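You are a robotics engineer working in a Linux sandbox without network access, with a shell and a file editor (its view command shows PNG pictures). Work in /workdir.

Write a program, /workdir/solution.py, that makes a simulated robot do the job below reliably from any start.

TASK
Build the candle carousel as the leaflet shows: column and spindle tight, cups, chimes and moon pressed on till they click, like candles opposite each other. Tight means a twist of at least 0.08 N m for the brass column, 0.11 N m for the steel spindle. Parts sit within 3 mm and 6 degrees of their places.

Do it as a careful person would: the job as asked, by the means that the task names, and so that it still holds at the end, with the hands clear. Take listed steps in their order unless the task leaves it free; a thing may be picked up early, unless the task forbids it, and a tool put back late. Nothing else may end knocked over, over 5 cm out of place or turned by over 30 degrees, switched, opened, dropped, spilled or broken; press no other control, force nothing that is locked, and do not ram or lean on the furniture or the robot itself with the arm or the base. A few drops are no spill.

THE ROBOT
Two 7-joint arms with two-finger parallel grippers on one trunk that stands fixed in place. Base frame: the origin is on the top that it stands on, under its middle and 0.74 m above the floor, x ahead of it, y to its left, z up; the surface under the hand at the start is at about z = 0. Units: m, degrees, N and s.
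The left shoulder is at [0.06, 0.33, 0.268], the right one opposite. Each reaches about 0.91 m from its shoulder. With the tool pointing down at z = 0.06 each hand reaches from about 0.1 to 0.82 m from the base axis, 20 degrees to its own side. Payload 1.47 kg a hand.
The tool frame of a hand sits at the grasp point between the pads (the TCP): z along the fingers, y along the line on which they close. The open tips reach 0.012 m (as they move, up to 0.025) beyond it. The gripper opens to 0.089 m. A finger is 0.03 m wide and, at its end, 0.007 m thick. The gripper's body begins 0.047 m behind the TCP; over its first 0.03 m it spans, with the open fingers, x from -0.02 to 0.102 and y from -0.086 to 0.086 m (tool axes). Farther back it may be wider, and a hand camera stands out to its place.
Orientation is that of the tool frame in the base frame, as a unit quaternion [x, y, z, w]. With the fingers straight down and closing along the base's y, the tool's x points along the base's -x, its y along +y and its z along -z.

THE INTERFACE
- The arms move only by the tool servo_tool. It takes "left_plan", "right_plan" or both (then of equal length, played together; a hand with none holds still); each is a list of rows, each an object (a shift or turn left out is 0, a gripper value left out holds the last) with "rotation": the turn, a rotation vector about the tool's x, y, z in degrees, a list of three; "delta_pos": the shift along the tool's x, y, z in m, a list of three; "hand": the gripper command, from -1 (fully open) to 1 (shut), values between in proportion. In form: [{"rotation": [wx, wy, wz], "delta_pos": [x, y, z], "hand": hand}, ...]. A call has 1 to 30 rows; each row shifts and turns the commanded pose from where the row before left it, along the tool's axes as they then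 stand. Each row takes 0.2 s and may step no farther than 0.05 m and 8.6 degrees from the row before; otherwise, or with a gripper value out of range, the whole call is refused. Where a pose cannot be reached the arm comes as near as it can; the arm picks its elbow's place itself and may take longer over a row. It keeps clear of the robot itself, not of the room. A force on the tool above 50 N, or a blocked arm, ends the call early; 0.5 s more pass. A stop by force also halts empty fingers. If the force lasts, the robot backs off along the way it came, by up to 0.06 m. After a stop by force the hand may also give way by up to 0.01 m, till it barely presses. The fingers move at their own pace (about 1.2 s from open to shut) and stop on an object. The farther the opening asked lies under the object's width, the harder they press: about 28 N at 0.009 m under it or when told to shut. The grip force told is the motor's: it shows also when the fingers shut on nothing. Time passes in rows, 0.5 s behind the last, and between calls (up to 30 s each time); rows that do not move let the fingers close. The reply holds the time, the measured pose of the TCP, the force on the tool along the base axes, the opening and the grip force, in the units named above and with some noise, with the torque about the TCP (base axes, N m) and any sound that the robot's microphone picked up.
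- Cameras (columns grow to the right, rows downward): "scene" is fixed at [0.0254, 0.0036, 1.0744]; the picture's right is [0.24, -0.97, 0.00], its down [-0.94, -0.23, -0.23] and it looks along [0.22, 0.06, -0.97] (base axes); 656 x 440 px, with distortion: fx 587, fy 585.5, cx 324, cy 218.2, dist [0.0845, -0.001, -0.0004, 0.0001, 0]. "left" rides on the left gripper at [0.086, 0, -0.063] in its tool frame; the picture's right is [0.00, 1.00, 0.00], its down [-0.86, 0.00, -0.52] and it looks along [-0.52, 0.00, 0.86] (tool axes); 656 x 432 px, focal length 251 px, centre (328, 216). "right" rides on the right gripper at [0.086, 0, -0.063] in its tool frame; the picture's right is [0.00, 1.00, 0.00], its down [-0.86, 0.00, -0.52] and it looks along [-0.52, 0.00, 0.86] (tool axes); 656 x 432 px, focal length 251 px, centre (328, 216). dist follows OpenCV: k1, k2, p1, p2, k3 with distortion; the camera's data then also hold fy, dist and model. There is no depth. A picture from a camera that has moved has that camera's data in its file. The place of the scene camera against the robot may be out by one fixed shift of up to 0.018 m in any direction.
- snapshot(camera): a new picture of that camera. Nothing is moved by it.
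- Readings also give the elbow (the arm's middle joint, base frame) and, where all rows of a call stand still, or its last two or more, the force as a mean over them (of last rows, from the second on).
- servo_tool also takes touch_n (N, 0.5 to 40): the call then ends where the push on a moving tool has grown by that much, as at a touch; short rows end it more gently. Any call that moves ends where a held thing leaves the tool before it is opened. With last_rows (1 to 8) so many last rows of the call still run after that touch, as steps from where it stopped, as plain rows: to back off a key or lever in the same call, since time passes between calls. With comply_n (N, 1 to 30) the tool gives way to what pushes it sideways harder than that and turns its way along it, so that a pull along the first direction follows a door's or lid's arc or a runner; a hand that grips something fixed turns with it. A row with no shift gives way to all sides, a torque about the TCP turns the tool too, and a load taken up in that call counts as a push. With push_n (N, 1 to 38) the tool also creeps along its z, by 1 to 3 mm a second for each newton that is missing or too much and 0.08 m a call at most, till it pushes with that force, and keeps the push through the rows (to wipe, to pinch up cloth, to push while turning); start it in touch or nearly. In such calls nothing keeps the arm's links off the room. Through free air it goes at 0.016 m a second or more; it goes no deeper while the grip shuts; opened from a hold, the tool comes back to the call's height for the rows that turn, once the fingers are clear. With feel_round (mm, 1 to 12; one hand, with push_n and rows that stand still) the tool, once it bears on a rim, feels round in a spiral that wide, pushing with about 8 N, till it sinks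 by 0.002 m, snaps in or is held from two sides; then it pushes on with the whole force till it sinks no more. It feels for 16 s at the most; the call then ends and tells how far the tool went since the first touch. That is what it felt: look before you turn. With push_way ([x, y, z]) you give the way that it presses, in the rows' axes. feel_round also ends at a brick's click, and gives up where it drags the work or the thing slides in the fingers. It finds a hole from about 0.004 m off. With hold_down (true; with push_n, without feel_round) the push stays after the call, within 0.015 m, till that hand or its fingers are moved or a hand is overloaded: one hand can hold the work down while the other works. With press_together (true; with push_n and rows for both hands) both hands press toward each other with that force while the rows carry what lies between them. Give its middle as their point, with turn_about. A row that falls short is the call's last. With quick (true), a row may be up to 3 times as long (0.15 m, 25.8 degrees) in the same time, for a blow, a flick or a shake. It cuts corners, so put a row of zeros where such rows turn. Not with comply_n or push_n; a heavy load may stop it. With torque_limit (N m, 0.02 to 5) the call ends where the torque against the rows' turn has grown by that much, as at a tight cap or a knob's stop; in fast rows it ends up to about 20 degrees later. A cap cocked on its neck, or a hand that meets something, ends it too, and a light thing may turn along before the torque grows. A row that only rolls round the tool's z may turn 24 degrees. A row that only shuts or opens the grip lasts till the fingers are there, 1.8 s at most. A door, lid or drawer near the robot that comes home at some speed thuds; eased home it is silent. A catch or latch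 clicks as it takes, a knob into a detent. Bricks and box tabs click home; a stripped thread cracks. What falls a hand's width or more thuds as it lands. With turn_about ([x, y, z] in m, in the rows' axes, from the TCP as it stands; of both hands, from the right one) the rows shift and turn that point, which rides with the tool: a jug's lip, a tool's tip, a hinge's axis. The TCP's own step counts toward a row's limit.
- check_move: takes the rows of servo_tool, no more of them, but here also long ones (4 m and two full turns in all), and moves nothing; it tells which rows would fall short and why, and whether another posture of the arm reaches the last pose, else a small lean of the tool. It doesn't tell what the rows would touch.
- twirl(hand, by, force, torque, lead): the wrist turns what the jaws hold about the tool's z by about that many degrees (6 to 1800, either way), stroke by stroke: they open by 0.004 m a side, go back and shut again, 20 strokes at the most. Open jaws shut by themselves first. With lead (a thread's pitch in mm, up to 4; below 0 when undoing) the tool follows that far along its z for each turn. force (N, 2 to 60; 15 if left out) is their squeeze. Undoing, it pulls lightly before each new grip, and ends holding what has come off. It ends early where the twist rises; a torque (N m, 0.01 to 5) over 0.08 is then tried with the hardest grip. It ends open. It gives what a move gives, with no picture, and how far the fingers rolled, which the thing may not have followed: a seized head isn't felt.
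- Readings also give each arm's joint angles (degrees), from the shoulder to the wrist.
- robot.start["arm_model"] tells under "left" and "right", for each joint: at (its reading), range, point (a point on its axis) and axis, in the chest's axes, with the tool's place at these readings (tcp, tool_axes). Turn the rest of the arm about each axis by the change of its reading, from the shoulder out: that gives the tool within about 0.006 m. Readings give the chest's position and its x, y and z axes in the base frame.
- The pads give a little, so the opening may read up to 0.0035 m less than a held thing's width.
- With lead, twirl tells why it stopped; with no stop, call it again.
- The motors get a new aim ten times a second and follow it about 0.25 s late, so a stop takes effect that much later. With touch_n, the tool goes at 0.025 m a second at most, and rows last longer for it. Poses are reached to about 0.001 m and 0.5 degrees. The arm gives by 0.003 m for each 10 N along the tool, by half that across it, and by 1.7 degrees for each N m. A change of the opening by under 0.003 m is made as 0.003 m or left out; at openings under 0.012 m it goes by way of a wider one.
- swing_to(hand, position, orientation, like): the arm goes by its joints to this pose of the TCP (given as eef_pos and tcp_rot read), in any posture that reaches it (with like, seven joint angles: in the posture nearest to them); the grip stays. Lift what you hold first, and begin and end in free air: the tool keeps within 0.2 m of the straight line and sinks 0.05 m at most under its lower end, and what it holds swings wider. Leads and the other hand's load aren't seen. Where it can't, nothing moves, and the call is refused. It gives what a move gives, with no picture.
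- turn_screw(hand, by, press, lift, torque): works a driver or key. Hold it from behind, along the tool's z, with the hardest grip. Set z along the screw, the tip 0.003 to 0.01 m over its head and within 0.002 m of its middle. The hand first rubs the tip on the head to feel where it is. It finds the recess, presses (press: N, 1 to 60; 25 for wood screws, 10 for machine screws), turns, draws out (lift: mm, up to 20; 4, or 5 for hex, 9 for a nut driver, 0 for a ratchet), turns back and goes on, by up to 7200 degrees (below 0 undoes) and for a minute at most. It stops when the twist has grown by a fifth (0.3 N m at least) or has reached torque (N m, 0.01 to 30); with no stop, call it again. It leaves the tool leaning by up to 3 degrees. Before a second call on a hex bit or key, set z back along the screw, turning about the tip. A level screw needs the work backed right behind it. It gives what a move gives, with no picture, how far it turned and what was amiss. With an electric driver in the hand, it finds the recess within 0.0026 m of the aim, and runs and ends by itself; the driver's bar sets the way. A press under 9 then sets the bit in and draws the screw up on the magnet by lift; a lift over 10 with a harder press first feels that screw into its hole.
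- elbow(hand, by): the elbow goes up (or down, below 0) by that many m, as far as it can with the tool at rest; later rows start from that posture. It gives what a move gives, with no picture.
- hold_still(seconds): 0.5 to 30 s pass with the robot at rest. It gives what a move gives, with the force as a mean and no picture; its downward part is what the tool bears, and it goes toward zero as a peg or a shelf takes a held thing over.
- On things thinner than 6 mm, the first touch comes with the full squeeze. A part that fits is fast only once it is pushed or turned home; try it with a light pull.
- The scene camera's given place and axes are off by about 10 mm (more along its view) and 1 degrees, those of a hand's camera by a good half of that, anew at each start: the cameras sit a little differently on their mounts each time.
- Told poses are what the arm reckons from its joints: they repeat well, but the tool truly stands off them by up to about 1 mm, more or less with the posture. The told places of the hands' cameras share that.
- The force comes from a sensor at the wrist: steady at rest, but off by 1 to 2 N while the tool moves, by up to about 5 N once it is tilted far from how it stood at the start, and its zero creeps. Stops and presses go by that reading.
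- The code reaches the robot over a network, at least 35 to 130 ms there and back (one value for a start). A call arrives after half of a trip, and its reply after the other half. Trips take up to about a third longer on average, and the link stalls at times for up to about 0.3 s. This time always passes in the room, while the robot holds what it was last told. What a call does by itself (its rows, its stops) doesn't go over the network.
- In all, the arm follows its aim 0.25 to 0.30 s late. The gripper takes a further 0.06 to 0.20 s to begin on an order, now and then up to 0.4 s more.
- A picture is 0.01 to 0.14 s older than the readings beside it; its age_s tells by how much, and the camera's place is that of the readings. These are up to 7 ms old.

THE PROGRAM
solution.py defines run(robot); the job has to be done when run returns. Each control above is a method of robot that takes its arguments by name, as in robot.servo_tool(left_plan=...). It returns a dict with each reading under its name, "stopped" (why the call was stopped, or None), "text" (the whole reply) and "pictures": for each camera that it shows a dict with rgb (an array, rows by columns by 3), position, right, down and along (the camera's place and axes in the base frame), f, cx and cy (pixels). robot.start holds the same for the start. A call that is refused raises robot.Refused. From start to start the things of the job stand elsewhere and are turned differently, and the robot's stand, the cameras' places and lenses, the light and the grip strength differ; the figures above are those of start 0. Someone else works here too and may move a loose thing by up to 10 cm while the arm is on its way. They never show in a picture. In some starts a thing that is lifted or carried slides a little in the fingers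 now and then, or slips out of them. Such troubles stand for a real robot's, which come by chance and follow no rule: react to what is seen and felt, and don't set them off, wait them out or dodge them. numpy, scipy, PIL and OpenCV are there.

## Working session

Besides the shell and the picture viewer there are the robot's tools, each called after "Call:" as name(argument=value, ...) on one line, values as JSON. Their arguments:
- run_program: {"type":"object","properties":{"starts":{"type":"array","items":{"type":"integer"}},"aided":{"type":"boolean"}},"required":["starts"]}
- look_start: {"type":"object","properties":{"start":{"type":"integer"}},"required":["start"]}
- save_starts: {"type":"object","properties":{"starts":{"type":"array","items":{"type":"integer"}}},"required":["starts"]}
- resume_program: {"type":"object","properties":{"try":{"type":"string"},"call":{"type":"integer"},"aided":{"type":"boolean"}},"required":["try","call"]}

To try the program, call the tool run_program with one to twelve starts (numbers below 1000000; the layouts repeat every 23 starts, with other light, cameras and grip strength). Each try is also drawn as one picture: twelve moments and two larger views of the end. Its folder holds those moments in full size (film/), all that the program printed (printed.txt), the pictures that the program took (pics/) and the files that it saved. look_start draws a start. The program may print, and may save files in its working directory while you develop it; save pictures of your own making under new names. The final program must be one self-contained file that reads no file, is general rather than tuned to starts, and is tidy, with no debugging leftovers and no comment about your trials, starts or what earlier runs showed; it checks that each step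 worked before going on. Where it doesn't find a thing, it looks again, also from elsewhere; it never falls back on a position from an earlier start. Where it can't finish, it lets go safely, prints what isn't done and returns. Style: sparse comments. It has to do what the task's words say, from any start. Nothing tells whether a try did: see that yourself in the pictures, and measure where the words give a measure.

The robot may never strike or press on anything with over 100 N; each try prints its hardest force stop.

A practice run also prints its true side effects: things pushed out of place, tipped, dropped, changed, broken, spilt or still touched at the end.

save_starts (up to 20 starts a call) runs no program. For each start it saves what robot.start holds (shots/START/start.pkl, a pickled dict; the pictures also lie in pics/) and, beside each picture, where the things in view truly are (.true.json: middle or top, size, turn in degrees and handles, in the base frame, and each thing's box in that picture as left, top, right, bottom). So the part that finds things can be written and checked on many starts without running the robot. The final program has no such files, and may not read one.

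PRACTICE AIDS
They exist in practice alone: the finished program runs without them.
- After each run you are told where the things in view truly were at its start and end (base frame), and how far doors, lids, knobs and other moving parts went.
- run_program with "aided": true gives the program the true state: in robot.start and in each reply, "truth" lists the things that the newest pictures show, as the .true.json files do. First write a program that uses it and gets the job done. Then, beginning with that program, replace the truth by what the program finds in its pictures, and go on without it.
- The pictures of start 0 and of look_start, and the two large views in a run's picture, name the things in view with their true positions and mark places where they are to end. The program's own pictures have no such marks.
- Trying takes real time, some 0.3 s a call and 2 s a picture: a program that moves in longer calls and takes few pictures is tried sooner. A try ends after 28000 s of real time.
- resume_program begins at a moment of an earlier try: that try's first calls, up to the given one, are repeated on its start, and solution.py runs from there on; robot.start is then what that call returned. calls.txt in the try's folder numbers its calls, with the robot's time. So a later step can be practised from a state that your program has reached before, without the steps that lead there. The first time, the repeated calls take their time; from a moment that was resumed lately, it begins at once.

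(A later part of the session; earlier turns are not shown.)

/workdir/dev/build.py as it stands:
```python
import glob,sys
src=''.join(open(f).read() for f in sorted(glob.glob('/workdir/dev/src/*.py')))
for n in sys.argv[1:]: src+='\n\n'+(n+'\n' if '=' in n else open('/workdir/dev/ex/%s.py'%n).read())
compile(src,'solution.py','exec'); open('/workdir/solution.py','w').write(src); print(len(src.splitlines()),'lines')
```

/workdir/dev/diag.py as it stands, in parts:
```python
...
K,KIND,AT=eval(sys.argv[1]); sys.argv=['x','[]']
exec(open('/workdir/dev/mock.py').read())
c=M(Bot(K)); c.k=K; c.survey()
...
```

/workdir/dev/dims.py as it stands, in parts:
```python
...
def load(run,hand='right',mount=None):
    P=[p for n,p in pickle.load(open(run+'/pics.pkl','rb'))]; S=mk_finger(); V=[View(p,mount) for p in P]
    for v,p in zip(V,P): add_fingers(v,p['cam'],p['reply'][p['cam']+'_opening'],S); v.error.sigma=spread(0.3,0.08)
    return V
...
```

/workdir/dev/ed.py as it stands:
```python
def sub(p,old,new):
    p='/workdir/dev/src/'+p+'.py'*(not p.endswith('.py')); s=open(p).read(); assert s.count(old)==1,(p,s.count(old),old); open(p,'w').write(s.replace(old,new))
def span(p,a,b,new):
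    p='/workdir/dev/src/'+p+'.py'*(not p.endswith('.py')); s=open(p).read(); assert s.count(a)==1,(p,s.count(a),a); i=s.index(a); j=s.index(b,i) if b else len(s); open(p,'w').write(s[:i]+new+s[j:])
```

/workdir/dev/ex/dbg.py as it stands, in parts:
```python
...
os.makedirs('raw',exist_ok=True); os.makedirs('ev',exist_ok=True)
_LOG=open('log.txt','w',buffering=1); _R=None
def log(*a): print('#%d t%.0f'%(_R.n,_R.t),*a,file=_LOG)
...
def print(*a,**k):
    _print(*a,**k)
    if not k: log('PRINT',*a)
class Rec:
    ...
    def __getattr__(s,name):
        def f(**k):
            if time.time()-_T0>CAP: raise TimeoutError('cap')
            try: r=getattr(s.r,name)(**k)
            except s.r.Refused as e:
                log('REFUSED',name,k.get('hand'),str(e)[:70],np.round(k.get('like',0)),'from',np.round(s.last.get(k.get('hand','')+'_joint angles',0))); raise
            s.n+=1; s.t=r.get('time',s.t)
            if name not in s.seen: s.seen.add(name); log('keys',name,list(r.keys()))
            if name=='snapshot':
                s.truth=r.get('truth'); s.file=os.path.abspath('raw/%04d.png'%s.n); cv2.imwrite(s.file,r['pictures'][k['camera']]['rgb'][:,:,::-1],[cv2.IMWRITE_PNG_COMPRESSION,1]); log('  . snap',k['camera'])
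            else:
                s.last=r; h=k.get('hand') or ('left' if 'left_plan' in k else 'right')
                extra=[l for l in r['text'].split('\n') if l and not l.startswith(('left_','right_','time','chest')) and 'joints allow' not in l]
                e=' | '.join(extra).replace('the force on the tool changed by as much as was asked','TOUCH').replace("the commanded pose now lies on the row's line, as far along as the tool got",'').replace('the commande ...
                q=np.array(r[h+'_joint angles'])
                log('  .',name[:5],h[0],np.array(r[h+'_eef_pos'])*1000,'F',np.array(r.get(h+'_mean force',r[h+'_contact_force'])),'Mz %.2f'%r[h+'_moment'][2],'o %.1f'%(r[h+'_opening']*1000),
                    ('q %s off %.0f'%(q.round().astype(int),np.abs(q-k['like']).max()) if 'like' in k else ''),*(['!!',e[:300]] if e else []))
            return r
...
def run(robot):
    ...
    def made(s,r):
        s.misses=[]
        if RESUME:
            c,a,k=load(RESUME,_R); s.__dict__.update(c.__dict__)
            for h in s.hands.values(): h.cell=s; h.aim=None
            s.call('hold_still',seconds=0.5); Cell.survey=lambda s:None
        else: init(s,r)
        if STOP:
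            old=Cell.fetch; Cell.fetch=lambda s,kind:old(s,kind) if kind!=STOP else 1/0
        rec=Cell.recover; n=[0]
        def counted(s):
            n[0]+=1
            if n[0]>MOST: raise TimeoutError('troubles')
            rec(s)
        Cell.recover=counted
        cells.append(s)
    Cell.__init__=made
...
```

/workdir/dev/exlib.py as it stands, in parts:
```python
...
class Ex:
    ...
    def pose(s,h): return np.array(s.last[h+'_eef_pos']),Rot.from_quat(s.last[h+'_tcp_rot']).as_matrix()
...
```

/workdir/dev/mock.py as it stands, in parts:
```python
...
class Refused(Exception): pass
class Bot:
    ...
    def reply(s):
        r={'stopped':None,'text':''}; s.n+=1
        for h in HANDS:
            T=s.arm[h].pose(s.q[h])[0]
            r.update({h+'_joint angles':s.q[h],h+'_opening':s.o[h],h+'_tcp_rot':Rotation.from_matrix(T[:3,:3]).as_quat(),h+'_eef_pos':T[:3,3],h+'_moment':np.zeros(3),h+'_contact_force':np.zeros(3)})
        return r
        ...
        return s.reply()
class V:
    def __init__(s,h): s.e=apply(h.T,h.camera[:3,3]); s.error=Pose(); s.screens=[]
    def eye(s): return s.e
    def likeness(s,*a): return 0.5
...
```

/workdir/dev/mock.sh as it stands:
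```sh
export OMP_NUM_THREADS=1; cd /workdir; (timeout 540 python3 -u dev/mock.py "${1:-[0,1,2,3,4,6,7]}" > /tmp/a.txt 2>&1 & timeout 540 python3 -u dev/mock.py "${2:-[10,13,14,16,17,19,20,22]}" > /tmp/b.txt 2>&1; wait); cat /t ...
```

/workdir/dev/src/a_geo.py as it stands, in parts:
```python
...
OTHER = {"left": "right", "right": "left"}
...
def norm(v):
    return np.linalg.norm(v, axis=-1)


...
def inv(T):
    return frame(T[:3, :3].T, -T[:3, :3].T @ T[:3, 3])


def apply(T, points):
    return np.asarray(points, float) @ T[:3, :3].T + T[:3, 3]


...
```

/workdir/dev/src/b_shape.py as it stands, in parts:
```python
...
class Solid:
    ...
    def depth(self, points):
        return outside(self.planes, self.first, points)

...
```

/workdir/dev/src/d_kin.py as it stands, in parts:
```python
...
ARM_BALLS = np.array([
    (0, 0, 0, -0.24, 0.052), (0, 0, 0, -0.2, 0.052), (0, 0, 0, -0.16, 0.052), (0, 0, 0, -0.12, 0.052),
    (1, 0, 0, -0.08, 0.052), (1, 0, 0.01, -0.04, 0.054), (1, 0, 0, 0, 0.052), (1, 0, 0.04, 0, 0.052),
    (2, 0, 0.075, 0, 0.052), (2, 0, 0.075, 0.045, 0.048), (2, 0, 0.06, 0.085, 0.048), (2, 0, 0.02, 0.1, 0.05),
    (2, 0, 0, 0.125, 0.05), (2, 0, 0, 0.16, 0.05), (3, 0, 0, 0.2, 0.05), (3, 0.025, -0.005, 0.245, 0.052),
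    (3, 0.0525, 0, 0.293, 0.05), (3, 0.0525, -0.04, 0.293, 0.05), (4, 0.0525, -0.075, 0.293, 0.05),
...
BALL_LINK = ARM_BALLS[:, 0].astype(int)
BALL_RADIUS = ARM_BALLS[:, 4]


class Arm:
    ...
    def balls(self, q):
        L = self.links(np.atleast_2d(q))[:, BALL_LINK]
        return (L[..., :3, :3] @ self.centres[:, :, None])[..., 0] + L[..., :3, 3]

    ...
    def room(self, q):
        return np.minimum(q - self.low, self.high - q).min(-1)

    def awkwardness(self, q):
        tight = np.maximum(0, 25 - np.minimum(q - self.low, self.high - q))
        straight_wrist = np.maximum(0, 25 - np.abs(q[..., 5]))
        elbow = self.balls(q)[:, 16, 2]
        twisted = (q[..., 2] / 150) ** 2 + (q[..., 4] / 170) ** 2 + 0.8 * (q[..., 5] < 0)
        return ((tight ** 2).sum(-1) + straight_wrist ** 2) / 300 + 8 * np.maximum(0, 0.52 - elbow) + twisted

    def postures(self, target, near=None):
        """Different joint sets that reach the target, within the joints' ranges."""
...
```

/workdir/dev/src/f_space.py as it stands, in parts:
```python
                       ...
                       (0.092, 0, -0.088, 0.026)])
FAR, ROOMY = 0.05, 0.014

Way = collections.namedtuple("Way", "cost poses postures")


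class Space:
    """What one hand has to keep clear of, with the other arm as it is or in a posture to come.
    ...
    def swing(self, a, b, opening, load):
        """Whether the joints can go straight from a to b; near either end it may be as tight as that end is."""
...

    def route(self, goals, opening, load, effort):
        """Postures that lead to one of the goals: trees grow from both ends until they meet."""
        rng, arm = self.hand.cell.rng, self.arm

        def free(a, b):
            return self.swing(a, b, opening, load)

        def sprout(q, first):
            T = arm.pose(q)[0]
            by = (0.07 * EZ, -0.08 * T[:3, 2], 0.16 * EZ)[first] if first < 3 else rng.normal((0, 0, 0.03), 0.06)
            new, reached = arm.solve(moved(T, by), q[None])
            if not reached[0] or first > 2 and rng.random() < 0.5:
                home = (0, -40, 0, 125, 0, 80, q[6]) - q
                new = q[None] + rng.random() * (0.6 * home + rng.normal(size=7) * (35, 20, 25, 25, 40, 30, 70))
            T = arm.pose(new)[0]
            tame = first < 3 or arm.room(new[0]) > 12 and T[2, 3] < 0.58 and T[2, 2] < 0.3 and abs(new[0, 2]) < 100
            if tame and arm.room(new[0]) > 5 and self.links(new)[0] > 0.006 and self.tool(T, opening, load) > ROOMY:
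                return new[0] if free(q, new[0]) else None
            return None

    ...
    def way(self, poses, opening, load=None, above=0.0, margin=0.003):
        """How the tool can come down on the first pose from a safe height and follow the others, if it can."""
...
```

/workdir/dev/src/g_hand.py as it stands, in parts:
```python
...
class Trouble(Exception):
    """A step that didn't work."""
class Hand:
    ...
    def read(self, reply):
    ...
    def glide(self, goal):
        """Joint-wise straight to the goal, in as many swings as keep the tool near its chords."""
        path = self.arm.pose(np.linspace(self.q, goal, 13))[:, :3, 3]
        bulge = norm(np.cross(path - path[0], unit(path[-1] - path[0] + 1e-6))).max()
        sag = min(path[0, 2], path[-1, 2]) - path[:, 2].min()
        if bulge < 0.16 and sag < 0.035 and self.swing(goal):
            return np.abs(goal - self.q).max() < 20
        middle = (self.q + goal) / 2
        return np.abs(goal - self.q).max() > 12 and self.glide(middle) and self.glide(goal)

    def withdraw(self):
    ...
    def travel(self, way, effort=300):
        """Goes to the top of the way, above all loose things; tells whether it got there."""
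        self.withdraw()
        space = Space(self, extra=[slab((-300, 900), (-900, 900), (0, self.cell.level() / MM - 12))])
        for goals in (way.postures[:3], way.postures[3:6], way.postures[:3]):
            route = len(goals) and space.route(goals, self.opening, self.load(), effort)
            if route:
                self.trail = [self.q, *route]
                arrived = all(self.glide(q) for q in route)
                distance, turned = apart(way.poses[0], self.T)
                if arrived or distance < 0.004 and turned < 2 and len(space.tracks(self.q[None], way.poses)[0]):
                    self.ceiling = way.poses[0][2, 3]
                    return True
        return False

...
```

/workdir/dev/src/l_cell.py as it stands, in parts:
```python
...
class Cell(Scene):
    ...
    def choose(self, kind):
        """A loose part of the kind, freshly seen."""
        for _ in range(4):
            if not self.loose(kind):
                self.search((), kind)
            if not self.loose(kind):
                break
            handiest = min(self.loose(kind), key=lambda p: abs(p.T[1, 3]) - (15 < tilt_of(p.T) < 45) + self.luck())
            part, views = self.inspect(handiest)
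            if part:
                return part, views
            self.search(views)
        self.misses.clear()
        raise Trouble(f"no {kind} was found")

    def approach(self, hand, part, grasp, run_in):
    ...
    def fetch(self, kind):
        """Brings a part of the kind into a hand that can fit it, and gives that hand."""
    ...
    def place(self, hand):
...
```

```bash
cd /workdir && python3 - <<'E'
exec(open('/workdir/dev/ed.py').read())
sub('f_space','''FAR, ROOMY = 0.05, 0.014
''','''FAR, ROOMY = 0.05, 0.014
# Where the tool stays on its ways if it can: low, and with a load also over the middle of the table.
EMPTY_BOUNDS, LOADED_BOUNDS, NO_BOUNDS = ((-1, -1, 0), (1, 1, 0.5)), ((0.12, -0.5, 0), (0.6, 0.5, 0.45)), ((-1,) * 3, (1,) * 3)
''')
sub('f_space','''    def route(self, goals, opening, load, effort):
        """Postures that lead to one of the goals: trees grow from both ends until they meet."""
        rng, arm = self.hand.cell.rng, self.arm

        def free(a, b):
            return self.swing(a, b, opening, load)
''','''    def route(self, goals, opening, load, bounds, effort):
        """Postures that lead to one of the goals: trees grow from both ends until they meet."""
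        rng, arm = self.hand.cell.rng, self.arm
        ends = arm.pose(np.array([self.hand.q, goals[0]]))[:, :3, 3]
        low, high = np.minimum(bounds[0], ends.min(0) - 0.03), np.maximum(bounds[1], ends.max(0) + 0.03)

        def free(a, b):
            places = arm.pose(np.linspace(a, b, 9))[:, :3, 3]
            return ((low < places) & (places < high)).all() and self.swing(a, b, opening, load)
''')
sub('g_hand','''        for goals in (way.postures[:3], way.postures[3:6], way.postures[:3]):
            route = len(goals) and space.route(goals, self.opening, self.load(), effort)
''','''        near = LOADED_BOUNDS if self.held else EMPTY_BOUNDS
        for first, bounds in ((0, near), (3, near), (0, NO_BOUNDS), (0, NO_BOUNDS)):
            goals = way.postures[first:first + 3]
            route = len(goals) and space.route(goals, self.opening, self.load(), bounds, effort)
''')
E
cat > dev/t_route.py <<'E'
__name__='x'
exec(open('/workdir/dev/t_drop.py').read())
import builtins
rt=Space.route; stats=collections.Counter(); info=[]
def route(s,goals,opening,load,bounds,effort):
    t=time.process_time(); r=rt(s,goals,opening,load,bounds,effort); key=('load' if load else 'empty','free' if bounds is NO_BOUNDS else 'near',bool(r))
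    stats[key]+=1; stats[key+('cpu',)]+=time.process_time()-t
    if r and bounds is NO_BOUNDS:
        P=np.vstack([s.arm.pose(np.linspace(a,b,9))[:,:3,3] for a,b in zip([s.hand.q]+r,r)])
        info.append('%s %s %s box %s %s'%(key[0],s.hand.q.round(),r[-1].round(),P.min(0).round(2),P.max(0).round(2)))
    return r
Space.route=route
for run in sys.argv[1:]:
    k=int(run.split('start')[1])%23
    for f in sorted(glob.glob('/workdir/runs/%s/ev/*_fetch.pkl'%run)):
        c,a,_=load(f); c.__class__=M; c.robot=b=Bot(k); c.out=[]
        for n,h in c.hands.items(): b.q[n]=h.q; b.o[n]=h.opening; b.aim[n]=b.arm[n].pose(h.q)[0]
        try: c.place(c.fetch(a[0]))
        except Trouble as e: info.append('T '+str(e))
        except Exception as e: info.append('E '+repr(e))
        for i in info: builtins.print(run,f[-14:-10],a[0],i,flush=True)
        info.clear()
for k in sorted(stats,key=str): builtins.print(k,round(stats[k]))
E
export OMP_NUM_THREADS=1; (timeout 560 python3 dev/t_route.py 034_start47 034_start51 031_start20 031_start31 031_start44 > /tmp/a.txt 2>&1 & timeout 560 python3 dev/t_route.py 034_start45 032_start36 031_start25 031_start39 032_start23 > /tmp/b.txt 2>&1; wait); cat /tmp/a.txt /tmp/b.txt | cut -c1-230
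```

```text
034_start47 0825 vane empty [ -5. -49.   5. 144.   4.  85. 148.] [  30.  -48.    0.  158. -135.  -23.  -55.] box [0.23 0.07 0.28] [0.48 0.38 0.64]
034_start47 0922 vane T the vane has to be laid down anew
034_start47 0970 vane T the vane has to be laid down anew
031_start20 0138 bar T the bar has to be laid down anew
031_start20 0319 chime empty [-34. -54.  23. 143.  18.  89. 130.] [ -8. -28.  70. 145. 122.  27.  72.] box [ 0.3  -0.1   0.21] [0.44 0.32 0.42]
031_start20 0917 vane load [-129.   -4.    4.  155. -159.  -53.  116.] [ 23.  -0.   3. 138.  63.  41.  -1.] box [ 0.07 -0.76  0.12] [ 0.54 -0.03  0.34]
031_start20 1091 vane T no vane was found
031_start31 0840 vane empty [ -5. -48.   5. 144.   4.  85. 148.] [ 85. -17.  28. 171.  75. -54. 157.] box [ 0.17 -0.04  0.21] [0.34 0.32 0.3 ]
031_start31 0872 vane T the vane has to be laid down anew
031_start31 0892 vane load [-145.    3.  -15.  162. -144.  -54.  147.] [-30.  17.  25. 116.  34.  86. -44.] box [-0.07 -0.9   0.11] [ 0.53 -0.23  0.29]
031_start31 0911 vane load [-149.    4.  -12.  159. -149.  -55.  149.] [-30.  17.  25. 116.  34.  86. -44.] box [-0.08 -0.85  0.11] [ 0.45 -0.23  0.25]
('empty', 'free', False) 30
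('empty', 'free', False, 'cpu') 5
('empty', 'free', True) 3
('empty', 'free', True, 'cpu') 1
('empty', 'near', False) 41
('empty', 'near', False, 'cpu') 7
('empty', 'near', True) 636
('empty', 'near', True, 'cpu') 21
('load', 'free', True) 3
('load', 'free', True, 'cpu') 1
('load', 'near', False) 3
('load', 'near', False, 'cpu') 2
('load', 'near', True) 121
('load', 'near', True, 'cpu') 7
034_start45 0058 column empty [ -6. -49.   5. 144.   4.  85. 148.] [ 97. -36. -28. 164. -76.  41. -82.] box [ 0.19 -0.4   0.18] [ 0.37 -0.01  0.3 ]
034_start45 0140 bar empty [ -4. -49.   4. 144.   3.  85. 148.] [ 35. -47.  53. 163. 151. -18.  84.] box [ 0.07 -0.11  0.18] [0.3  0.32 0.32]
034_start45 0853 vane empty [ -9. -49.   8. 144.   6.  85. 145.] [  29.  -57.   -3.  159. -146.  -31.  -46.] box [0.21 0.11 0.29] [0.44 0.39 0.54]
031_start25 0973 vane load [-146.   -6.   14.  160. -143.  -50.  125.] [-42.  15.  19. 137.  63.  89. -38.] box [ 0.08 -0.84  0.11] [ 0.43 -0.24  0.32]
032_start23 0135 bar empty [ -4. -49.   4. 144.   3.  85. 148.] [ 23.  52.  28.  66.   4. 133.  27.] box [0.3  0.03 0.2 ] [0.37 0.32 0.31]
032_start23 0925 vane T the vane has to be laid down anew
('empty', 'free', False) 28
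('empty', 'free', False, 'cpu') 5
('empty', 'free', True) 4
('empty', 'free', True, 'cpu') 1
('empty', 'near', False) 42
('empty', 'near', False, 'cpu') 11
('empty', 'near', True) 599
('empty', 'near', True, 'cpu') 18
('load', 'free', True) 1
('load', 'free', True, 'cpu') 0
('load', 'near', False) 1
('load', 'near', False, 'cpu') 1
('load', 'near', True) 118
('load', 'near', True, 'cpu') 7
```

```bash
cd /workdir && python3 - <<'E'
exec(open('/workdir/dev/ed.py').read())
sub('g_hand','''        near = LOADED_BOUNDS if self.held else EMPTY_BOUNDS
        for first, bounds in ((0, near), (3, near), (0, NO_BOUNDS), (0, NO_BOUNDS)):
            goals = way.postures[first:first + 3]
''','''        near = LOADED_BOUNDS if self.held else EMPTY_BOUNDS
        for first, bounds in [(0, near), (3, near), (0, near)] + [(0, NO_BOUNDS)] * 2 * (effort > 50):
            goals = way.postures[first:first + 3]
''')
sub('g_hand','''        middle = (self.q + goal) / 2
        return np.abs(goal - self.q).max() > 12 and self.glide(middle) and self.glide(goal)
''','''        stops = self.q + np.outer((0.5, 0.4, 0.6, 0.3, 0.7), goal - self.q)
        stop = max(stops, key=lambda q: min(abs(q[5]), BENT))
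        return np.abs(goal - self.q).max() > 12 and self.glide(stop) and self.glide(goal)
''')
sub('g_hand','''"""Joint-wise straight to the goal, in as many swings as keep the tool near its chords."""''','''"""Joint-wise straight to the goal, in as many swings as keep the tool near its chords; they end with the wrist bent."""''')
sub('d_kin','''BALL_RADIUS = ARM_BALLS[:, 4]
''','''BALL_RADIUS = ARM_BALLS[:, 4]
BENT = 25  # degrees; a straighter wrist is nearly singular
''')
sub('d_kin','np.maximum(0, 25 - np.abs(q[..., 5]))','np.maximum(0, BENT - np.abs(q[..., 5]))')
sub('f_space','''            tame = first < 3 or arm.room(new[0]) > 12 and T[2, 3] < 0.58 and T[2, 2] < 0.3 and abs(new[0, 2]) < 100
''','''            tame = first < 3 or (arm.room(new[0]) > 12 and T[2, 3] < 0.58 and T[2, 2] < 0.3
                                 and abs(new[0, 2]) < 100 and abs(new[0, 5]) > BENT)
''')
sub('l_cell','''        self.misses.clear()
        raise Trouble(f"no {kind} was found")''','''        self.misses.clear()
        self.failures += 2
        raise Trouble(f"no {kind} was found")''')
s=open('/workdir/dev/ex/dbg.py').read()
s=s.replace("""('q %s off %.0f'%(q.round().astype(int),np.abs(q-k['like']).max()) if 'like' in k else ''),*(['!!',e[:300]] if e else []))""",
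"""'q %s'%q.round().astype(int)+(' off %.0f'%np.abs(q-k['like']).max() if 'like' in k else ''),*(['like',np.round(k['like']).astype(int)] if 'like' in k and np.abs(q-k['like']).max()>8 else []),*(['!!',e[:300]] if e else []))
                if _CELLS and hasattr(_CELLS[0],'hands'):
                    c=_CELLS[0]; A=c.hands[h].arm; b=A.balls(q)[0][BALL_LINK>1]; rad=BALL_RADIUS[BALL_LINK>1]
                    for nm in ('wall','back','leaflet'):
                        w=getattr(c,nm); g=w.shape.depth(apply(inv(w.T),b)).min(-1)-rad
                        if g.min()<0.006: log('TIGHT',h,nm,'%.0f'%(g.min()*1000),'ball',8+g.argmin())
                    g=(norm(b[:,None]-c.hands[OTHER[h]].arm.balls(np.array(r[OTHER[h]+'_joint angles']))[0])-BALL_RADIUS).min(1)-rad
                    if g.min()<0.012: log('TIGHT',h,'other %.0f'%(g.min()*1000))""")
s=s.replace("_LOG=open(","_CELLS=[]; _LOG=open(").replace("        cells.append(s)","        cells.append(s); _CELLS.append(s)")
s=s.replace("""'from',np.round(s.last.get(k.get('hand','')+'_joint angles',0))); raise""","""'from',np.round(s.last.get(k.get('hand','')+'_joint angles',0)),'other',np.round(s.last.get(OTHER.get(k.get('hand'),'')+'_joint angles',0))); raise""")
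open('/workdir/dev/ex/dbg.py','w').write(s)
E
grep -n "def depth" -A8 dev/src/b_shape.py | head -30; cat dev/smoke.py
export OMP_NUM_THREADS=1; (timeout 560 python3 dev/t_route.py 034_start47 034_start51 031_start20 031_start31 031_start44 > /tmp/a.txt 2>&1 & timeout 560 python3 dev/t_route.py 034_start45 032_start36 031_start25 031_start39 032_start23 > /tmp/b.txt 2>&1; wait); cat /tmp/a.txt /tmp/b.txt | cut -c1-230
```

```text
73:    def depth(self, points):
74-        return outside(self.planes, self.first, points)
75-
76-    def crossing(self, eye, points):
77-        """Where the lines from the eye (0) through the points (1) enter the solid; inf where they miss."""
78-        slope = ((points - eye) @ self.planes[:, :3].T).astype(np.float32)
79-        room = -(self.planes[:, :3] @ eye + self.planes[:, 3] + 0.1 * MM).astype(np.float32)
80-        t = room / np.where(np.abs(slope) < 1e-9, np.float32(1e-9), slope)
81-        enter = np.maximum.reduceat(np.where(slope < 0, t, 0), self.first, 1)
import pickle,sys,os
os.makedirs('/tmp/smk',exist_ok=True); os.chdir('/tmp/smk')
exec(open('/workdir/solution.py').read())
class Refused(Exception): pass
class B:
    Refused=Refused
    start=pickle.load(open('/workdir/shots/2/start.pkl','rb'))
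    def snapshot(s,camera): return dict(s.start)
    def servo_tool(s,**k): raise KeyError('end')
    swing_to=servo_tool
run(B())
034_start47 0922 vane T the vane has to be laid down anew
034_start47 0970 vane T the vane has to be laid down anew
031_start20 0138 bar T the bar has to be laid down anew
031_start20 0917 vane load [-129.   -4.    4.  155. -159.  -53.  116.] [ 23.  -0.   3. 138.  63.  41.  -1.] box [ 0.07 -0.7   0.12] [ 0.57 -0.03  0.31]
031_start20 1091 vane T no vane was found
031_start31 0872 vane T the vane has to be laid down anew
031_start31 0892 vane load [-145.    3.  -15.  162. -144.  -54.  147.] [-30.  17.  25. 116.  34.  86. -44.] box [-0.04 -0.89  0.11] [ 0.45 -0.23  0.22]
031_start31 0911 vane load [-149.    4.  -12.  159. -149.  -55.  149.] [-30.  17.  25. 116.  34.  86. -44.] box [ 0.02 -0.9   0.11] [ 0.63 -0.16  0.54]
('empty', 'near', False) 58
('empty', 'near', False, 'cpu') 10
('empty', 'near', True) 639
('empty', 'near', True, 'cpu') 21
('load', 'free', True) 3
('load', 'free', True, 'cpu') 2
('load', 'near', False) 6
('load', 'near', False, 'cpu') 4
('load', 'near', True) 121
('load', 'near', True, 'cpu') 7
031_start25 0973 vane load [-146.   -6.   14.  160. -143.  -50.  125.] [-42.  15.  19. 137.  63.  89. -38.] box [ 0.08 -0.84  0.11] [ 0.43 -0.24  0.32]
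032_start23 0925 vane T the vane has to be laid down anew
('empty', 'near', False) 69
('empty', 'near', False, 'cpu') 12
('empty', 'near', True) 603
('empty', 'near', True, 'cpu') 15
('load', 'free', True) 1
('load', 'free', True, 'cpu') 0
('load', 'near', False) 2
('load', 'near', False, 'cpu') 2
('load', 'near', True) 118
('load', 'near', True, 'cpu') 7
```

```bash
cd /workdir && diff dev/keep/src_033/g_hand.py dev/src/g_hand.py; bash dev/mock.sh "[0,20,13]" "[10,1,4]"; python3 dev/build.py pk dbg "CAP=5400" "MOST=14" && python3 dev/smoke.py; sync
```

```text
174c174
<         """Joint-wise straight to the goal, in as many swings as keep the tool near its chords."""
---
>         """Joint-wise straight to the goal, in as many swings as keep the tool near its chords; they end with the wrist bent."""
180,181c180,182
<         middle = (self.q + goal) / 2
<         return np.abs(goal - self.q).max() > 12 and self.glide(middle) and self.glide(goal)
---
>         stops = self.q + np.outer((0.5, 0.4, 0.6, 0.3, 0.7), goal - self.q)
>         stop = max(stops, key=lambda q: min(abs(q[5]), BENT))
>         return np.abs(goal - self.q).max() > 12 and self.glide(stop) and self.glide(goal)
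196,197c197,200
<         for goals in (way.postures[:3], way.postures[3:6], way.postures[:3]):
<             route = len(goals) and space.route(goals, self.opening, self.load(), effort)
---
>         near = LOADED_BOUNDS if self.held else EMPTY_BOUNDS
>         for first, bounds in [(0, near), (3, near), (0, near)] + [(0, NO_BOUNDS)] * 2 * (effort > 50):
>             goals = way.postures[first:first + 3]
>             route = len(goals) and space.route(goals, self.opening, self.load(), bounds, effort)
      1 Trouble: the vane has to be laid down anew.
      1 0 bar/r0 .. hub/r HO[ 38 -21  13] van/l0 van/r1 van/r0(0.4) van/r1(0.3) DOWN([ 26. -20.   3.] tilt 89) HO[ 37 -20  13] van/l1(0.3) HO[ 29 -21  11] moo/l  | t 1285 calls 814 cpu 37
      1 Trouble: the bar has to be laid down anew.
      1 20 DOWN([20. -6.  1.] tilt 0) bar/r0 .. hub/r van/r2 HO[ 29 -20  19] van/l1 van/r0(0.4) van/r0(0.4) HO[ 38 -21  26] van/l0(0.4) HO[ 37 -22  24] moo/l  | t 1310 calls 816 cpu 42
      1 13 HO[ 38 -21  13] bar/l2 .. hub/r van/r0 van/r1 van/r0(0.4) van/r0(0.4) HO[ 38 -21  18] van/l0(0.4) HO[ 37 -22  16] moo/l  | t 1182 calls 762 cpu 41
      1 10 bar/r0 .. hub/r van/r2 van/r3 van/r1(0.3) van/r1(0.3) HO[ 37 -20  14] van/l1(0.3) HO[ 37 -21  11] moo/l  | t 1163 calls 754 cpu 30
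      1 Trouble: the vane has to be laid down anew.
      1 1 bar/r0 .. hub/r van/r1 van/r0 van/r1(0.3) van/r0(0.4) DOWN([ 34. -22.   3.] tilt 105) HO[ 38 -21  13] van/l0(0.4) HO[ 37 -22  12] moo/l  | t 1228 calls 777 cpu 33
      1 4 bar/r3 .. hub/r van/r0 HO[ 38 -21  13] van/l0 van/r0(0.4) van/r0(0.4) van/r1(0.3) HO[ 37 -22  12] moo/l  | t 1186 calls 755 cpu 30
2593 lines
ERR KeyError('end') [('travel', 1109), ('<genexpr>', 1109), ('glide', 1084), ('swing', 1069), ('call', 1842), ('servo_tool', 9)]
end: unfitted 20 calls 2 t 0 wall 1 cpu 1
```

```bash
cd /workdir && cat > dev/smoke2.py <<'E'
import pickle,sys,os
os.makedirs('/tmp/smk',exist_ok=True); os.chdir('/tmp/smk')
exec(open('/workdir/solution.py').read())
src=open('/workdir/dev/mock.py').read()
exec(src[src.index('class Refused'):src.index('class V:')])
class B(Bot):
    def snapshot(s,camera):
        if s.n>14: raise KeyError('end')
        return {**s.start,**s.reply()}
    def swing_to(s,**k):
        if s.n==5: s.n+=1; raise Refused('no way')
        return super().swing_to(**k)
run(B(5))
print(open('log.txt').read()[:1800])
E
python3 dev/smoke2.py
```

```text
ERR KeyError('end') [('survey', 1904), ('scan', 1894), ('look', 1872), ('snap', 1141), ('call', 1842), ('snapshot', 8)]
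end: unfitted 20 calls 15 t 0 wall 1 cpu 2
#0 t0 > survey
#1 t0 keys snapshot ['stopped', 'text', 'time', 'left_eef_pos', 'left_tcp_rot', 'left_contact_force', 'left_moment', 'left_opening', 'left_gripper_force', 'left_joint angles', 'left_elbow', 'right_eef_pos', 'right_tcp_rot', 'right_contact_force', 'right_moment', 'right_opening', 'right_gripper_force', 'right_joint angles', 'right_elbow', 'chest position', 'chest axes', 'pictures', 'arm_model']
#1 t0   . snap left
#2 t0   . snap right
#3 t0 keys swing_to ['stopped', 'text', 'left_joint angles', 'left_opening', 'left_tcp_rot', 'left_eef_pos', 'left_moment', 'left_contact_force', 'right_joint angles', 'right_opening', 'right_tcp_rot', 'right_eef_pos', 'right_moment', 'right_contact_force']
#3 t0   . swing l [389.6 244.5 490.8] F [0. 0. 0.] Mz 0.00 o 88.7 q [ -5 -19  14  91   4 107 160] off 0
#4 t0   . swing l [300. 320. 300.] F [0. 0. 0.] Mz 0.00 o 88.7 q [ -4 -49   4 144   3  85 148] off 0
#5 t0   . swing r [324.1 -38.5 215.6] F [0. 0. 0.] Mz 0.00 o 88.7 q [  59  -14  -10  133   -3   60 -150] off 0
#6 t0   . snap right
#7 t0   . swing r [298.5 -35.9 215.6] F [0. 0. 0.] Mz 0.00 o 88.7 q [ 36 -17  14 136   5  61 117] off 0
#8 t0   . snap right
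#9 t0   . swing r [ 330.7 -235.7  215.6] F [0. 0. 0.] Mz 0.00 o 88.7 q [ 19 -37   0 151   0  65 119] off 0
#10 t0   . snap right
#11 t0   . swing r [ 304.3 -270.   215.6] F [0. 0. 0.] Mz 0.00 o 88.7 q [-40 -63  41 153  36  84 157] off 0
#12 t0   . snap right
#13 t0   . swing r [ 454.3 -270.   215.6] F [0. 0. 0.] Mz 0.00 o 88.7 q [-65 -33  64 131  32  69 162] off 0
#14 t0   . snap right
#15 t0   . swing r [ 402.2 -253.7  215.6] F [0. 0. 0.] Mz 0.00 o 88.7 q [ 41 -25 -25 141 -12  62 -97] off 0
#15 t0 PRINT ERR KeyError('end') [('survey', 1904), ('scan', 1894), ('look', 1872), ('snap', 1141), ('call', 1842), ('snapshot', 8
```

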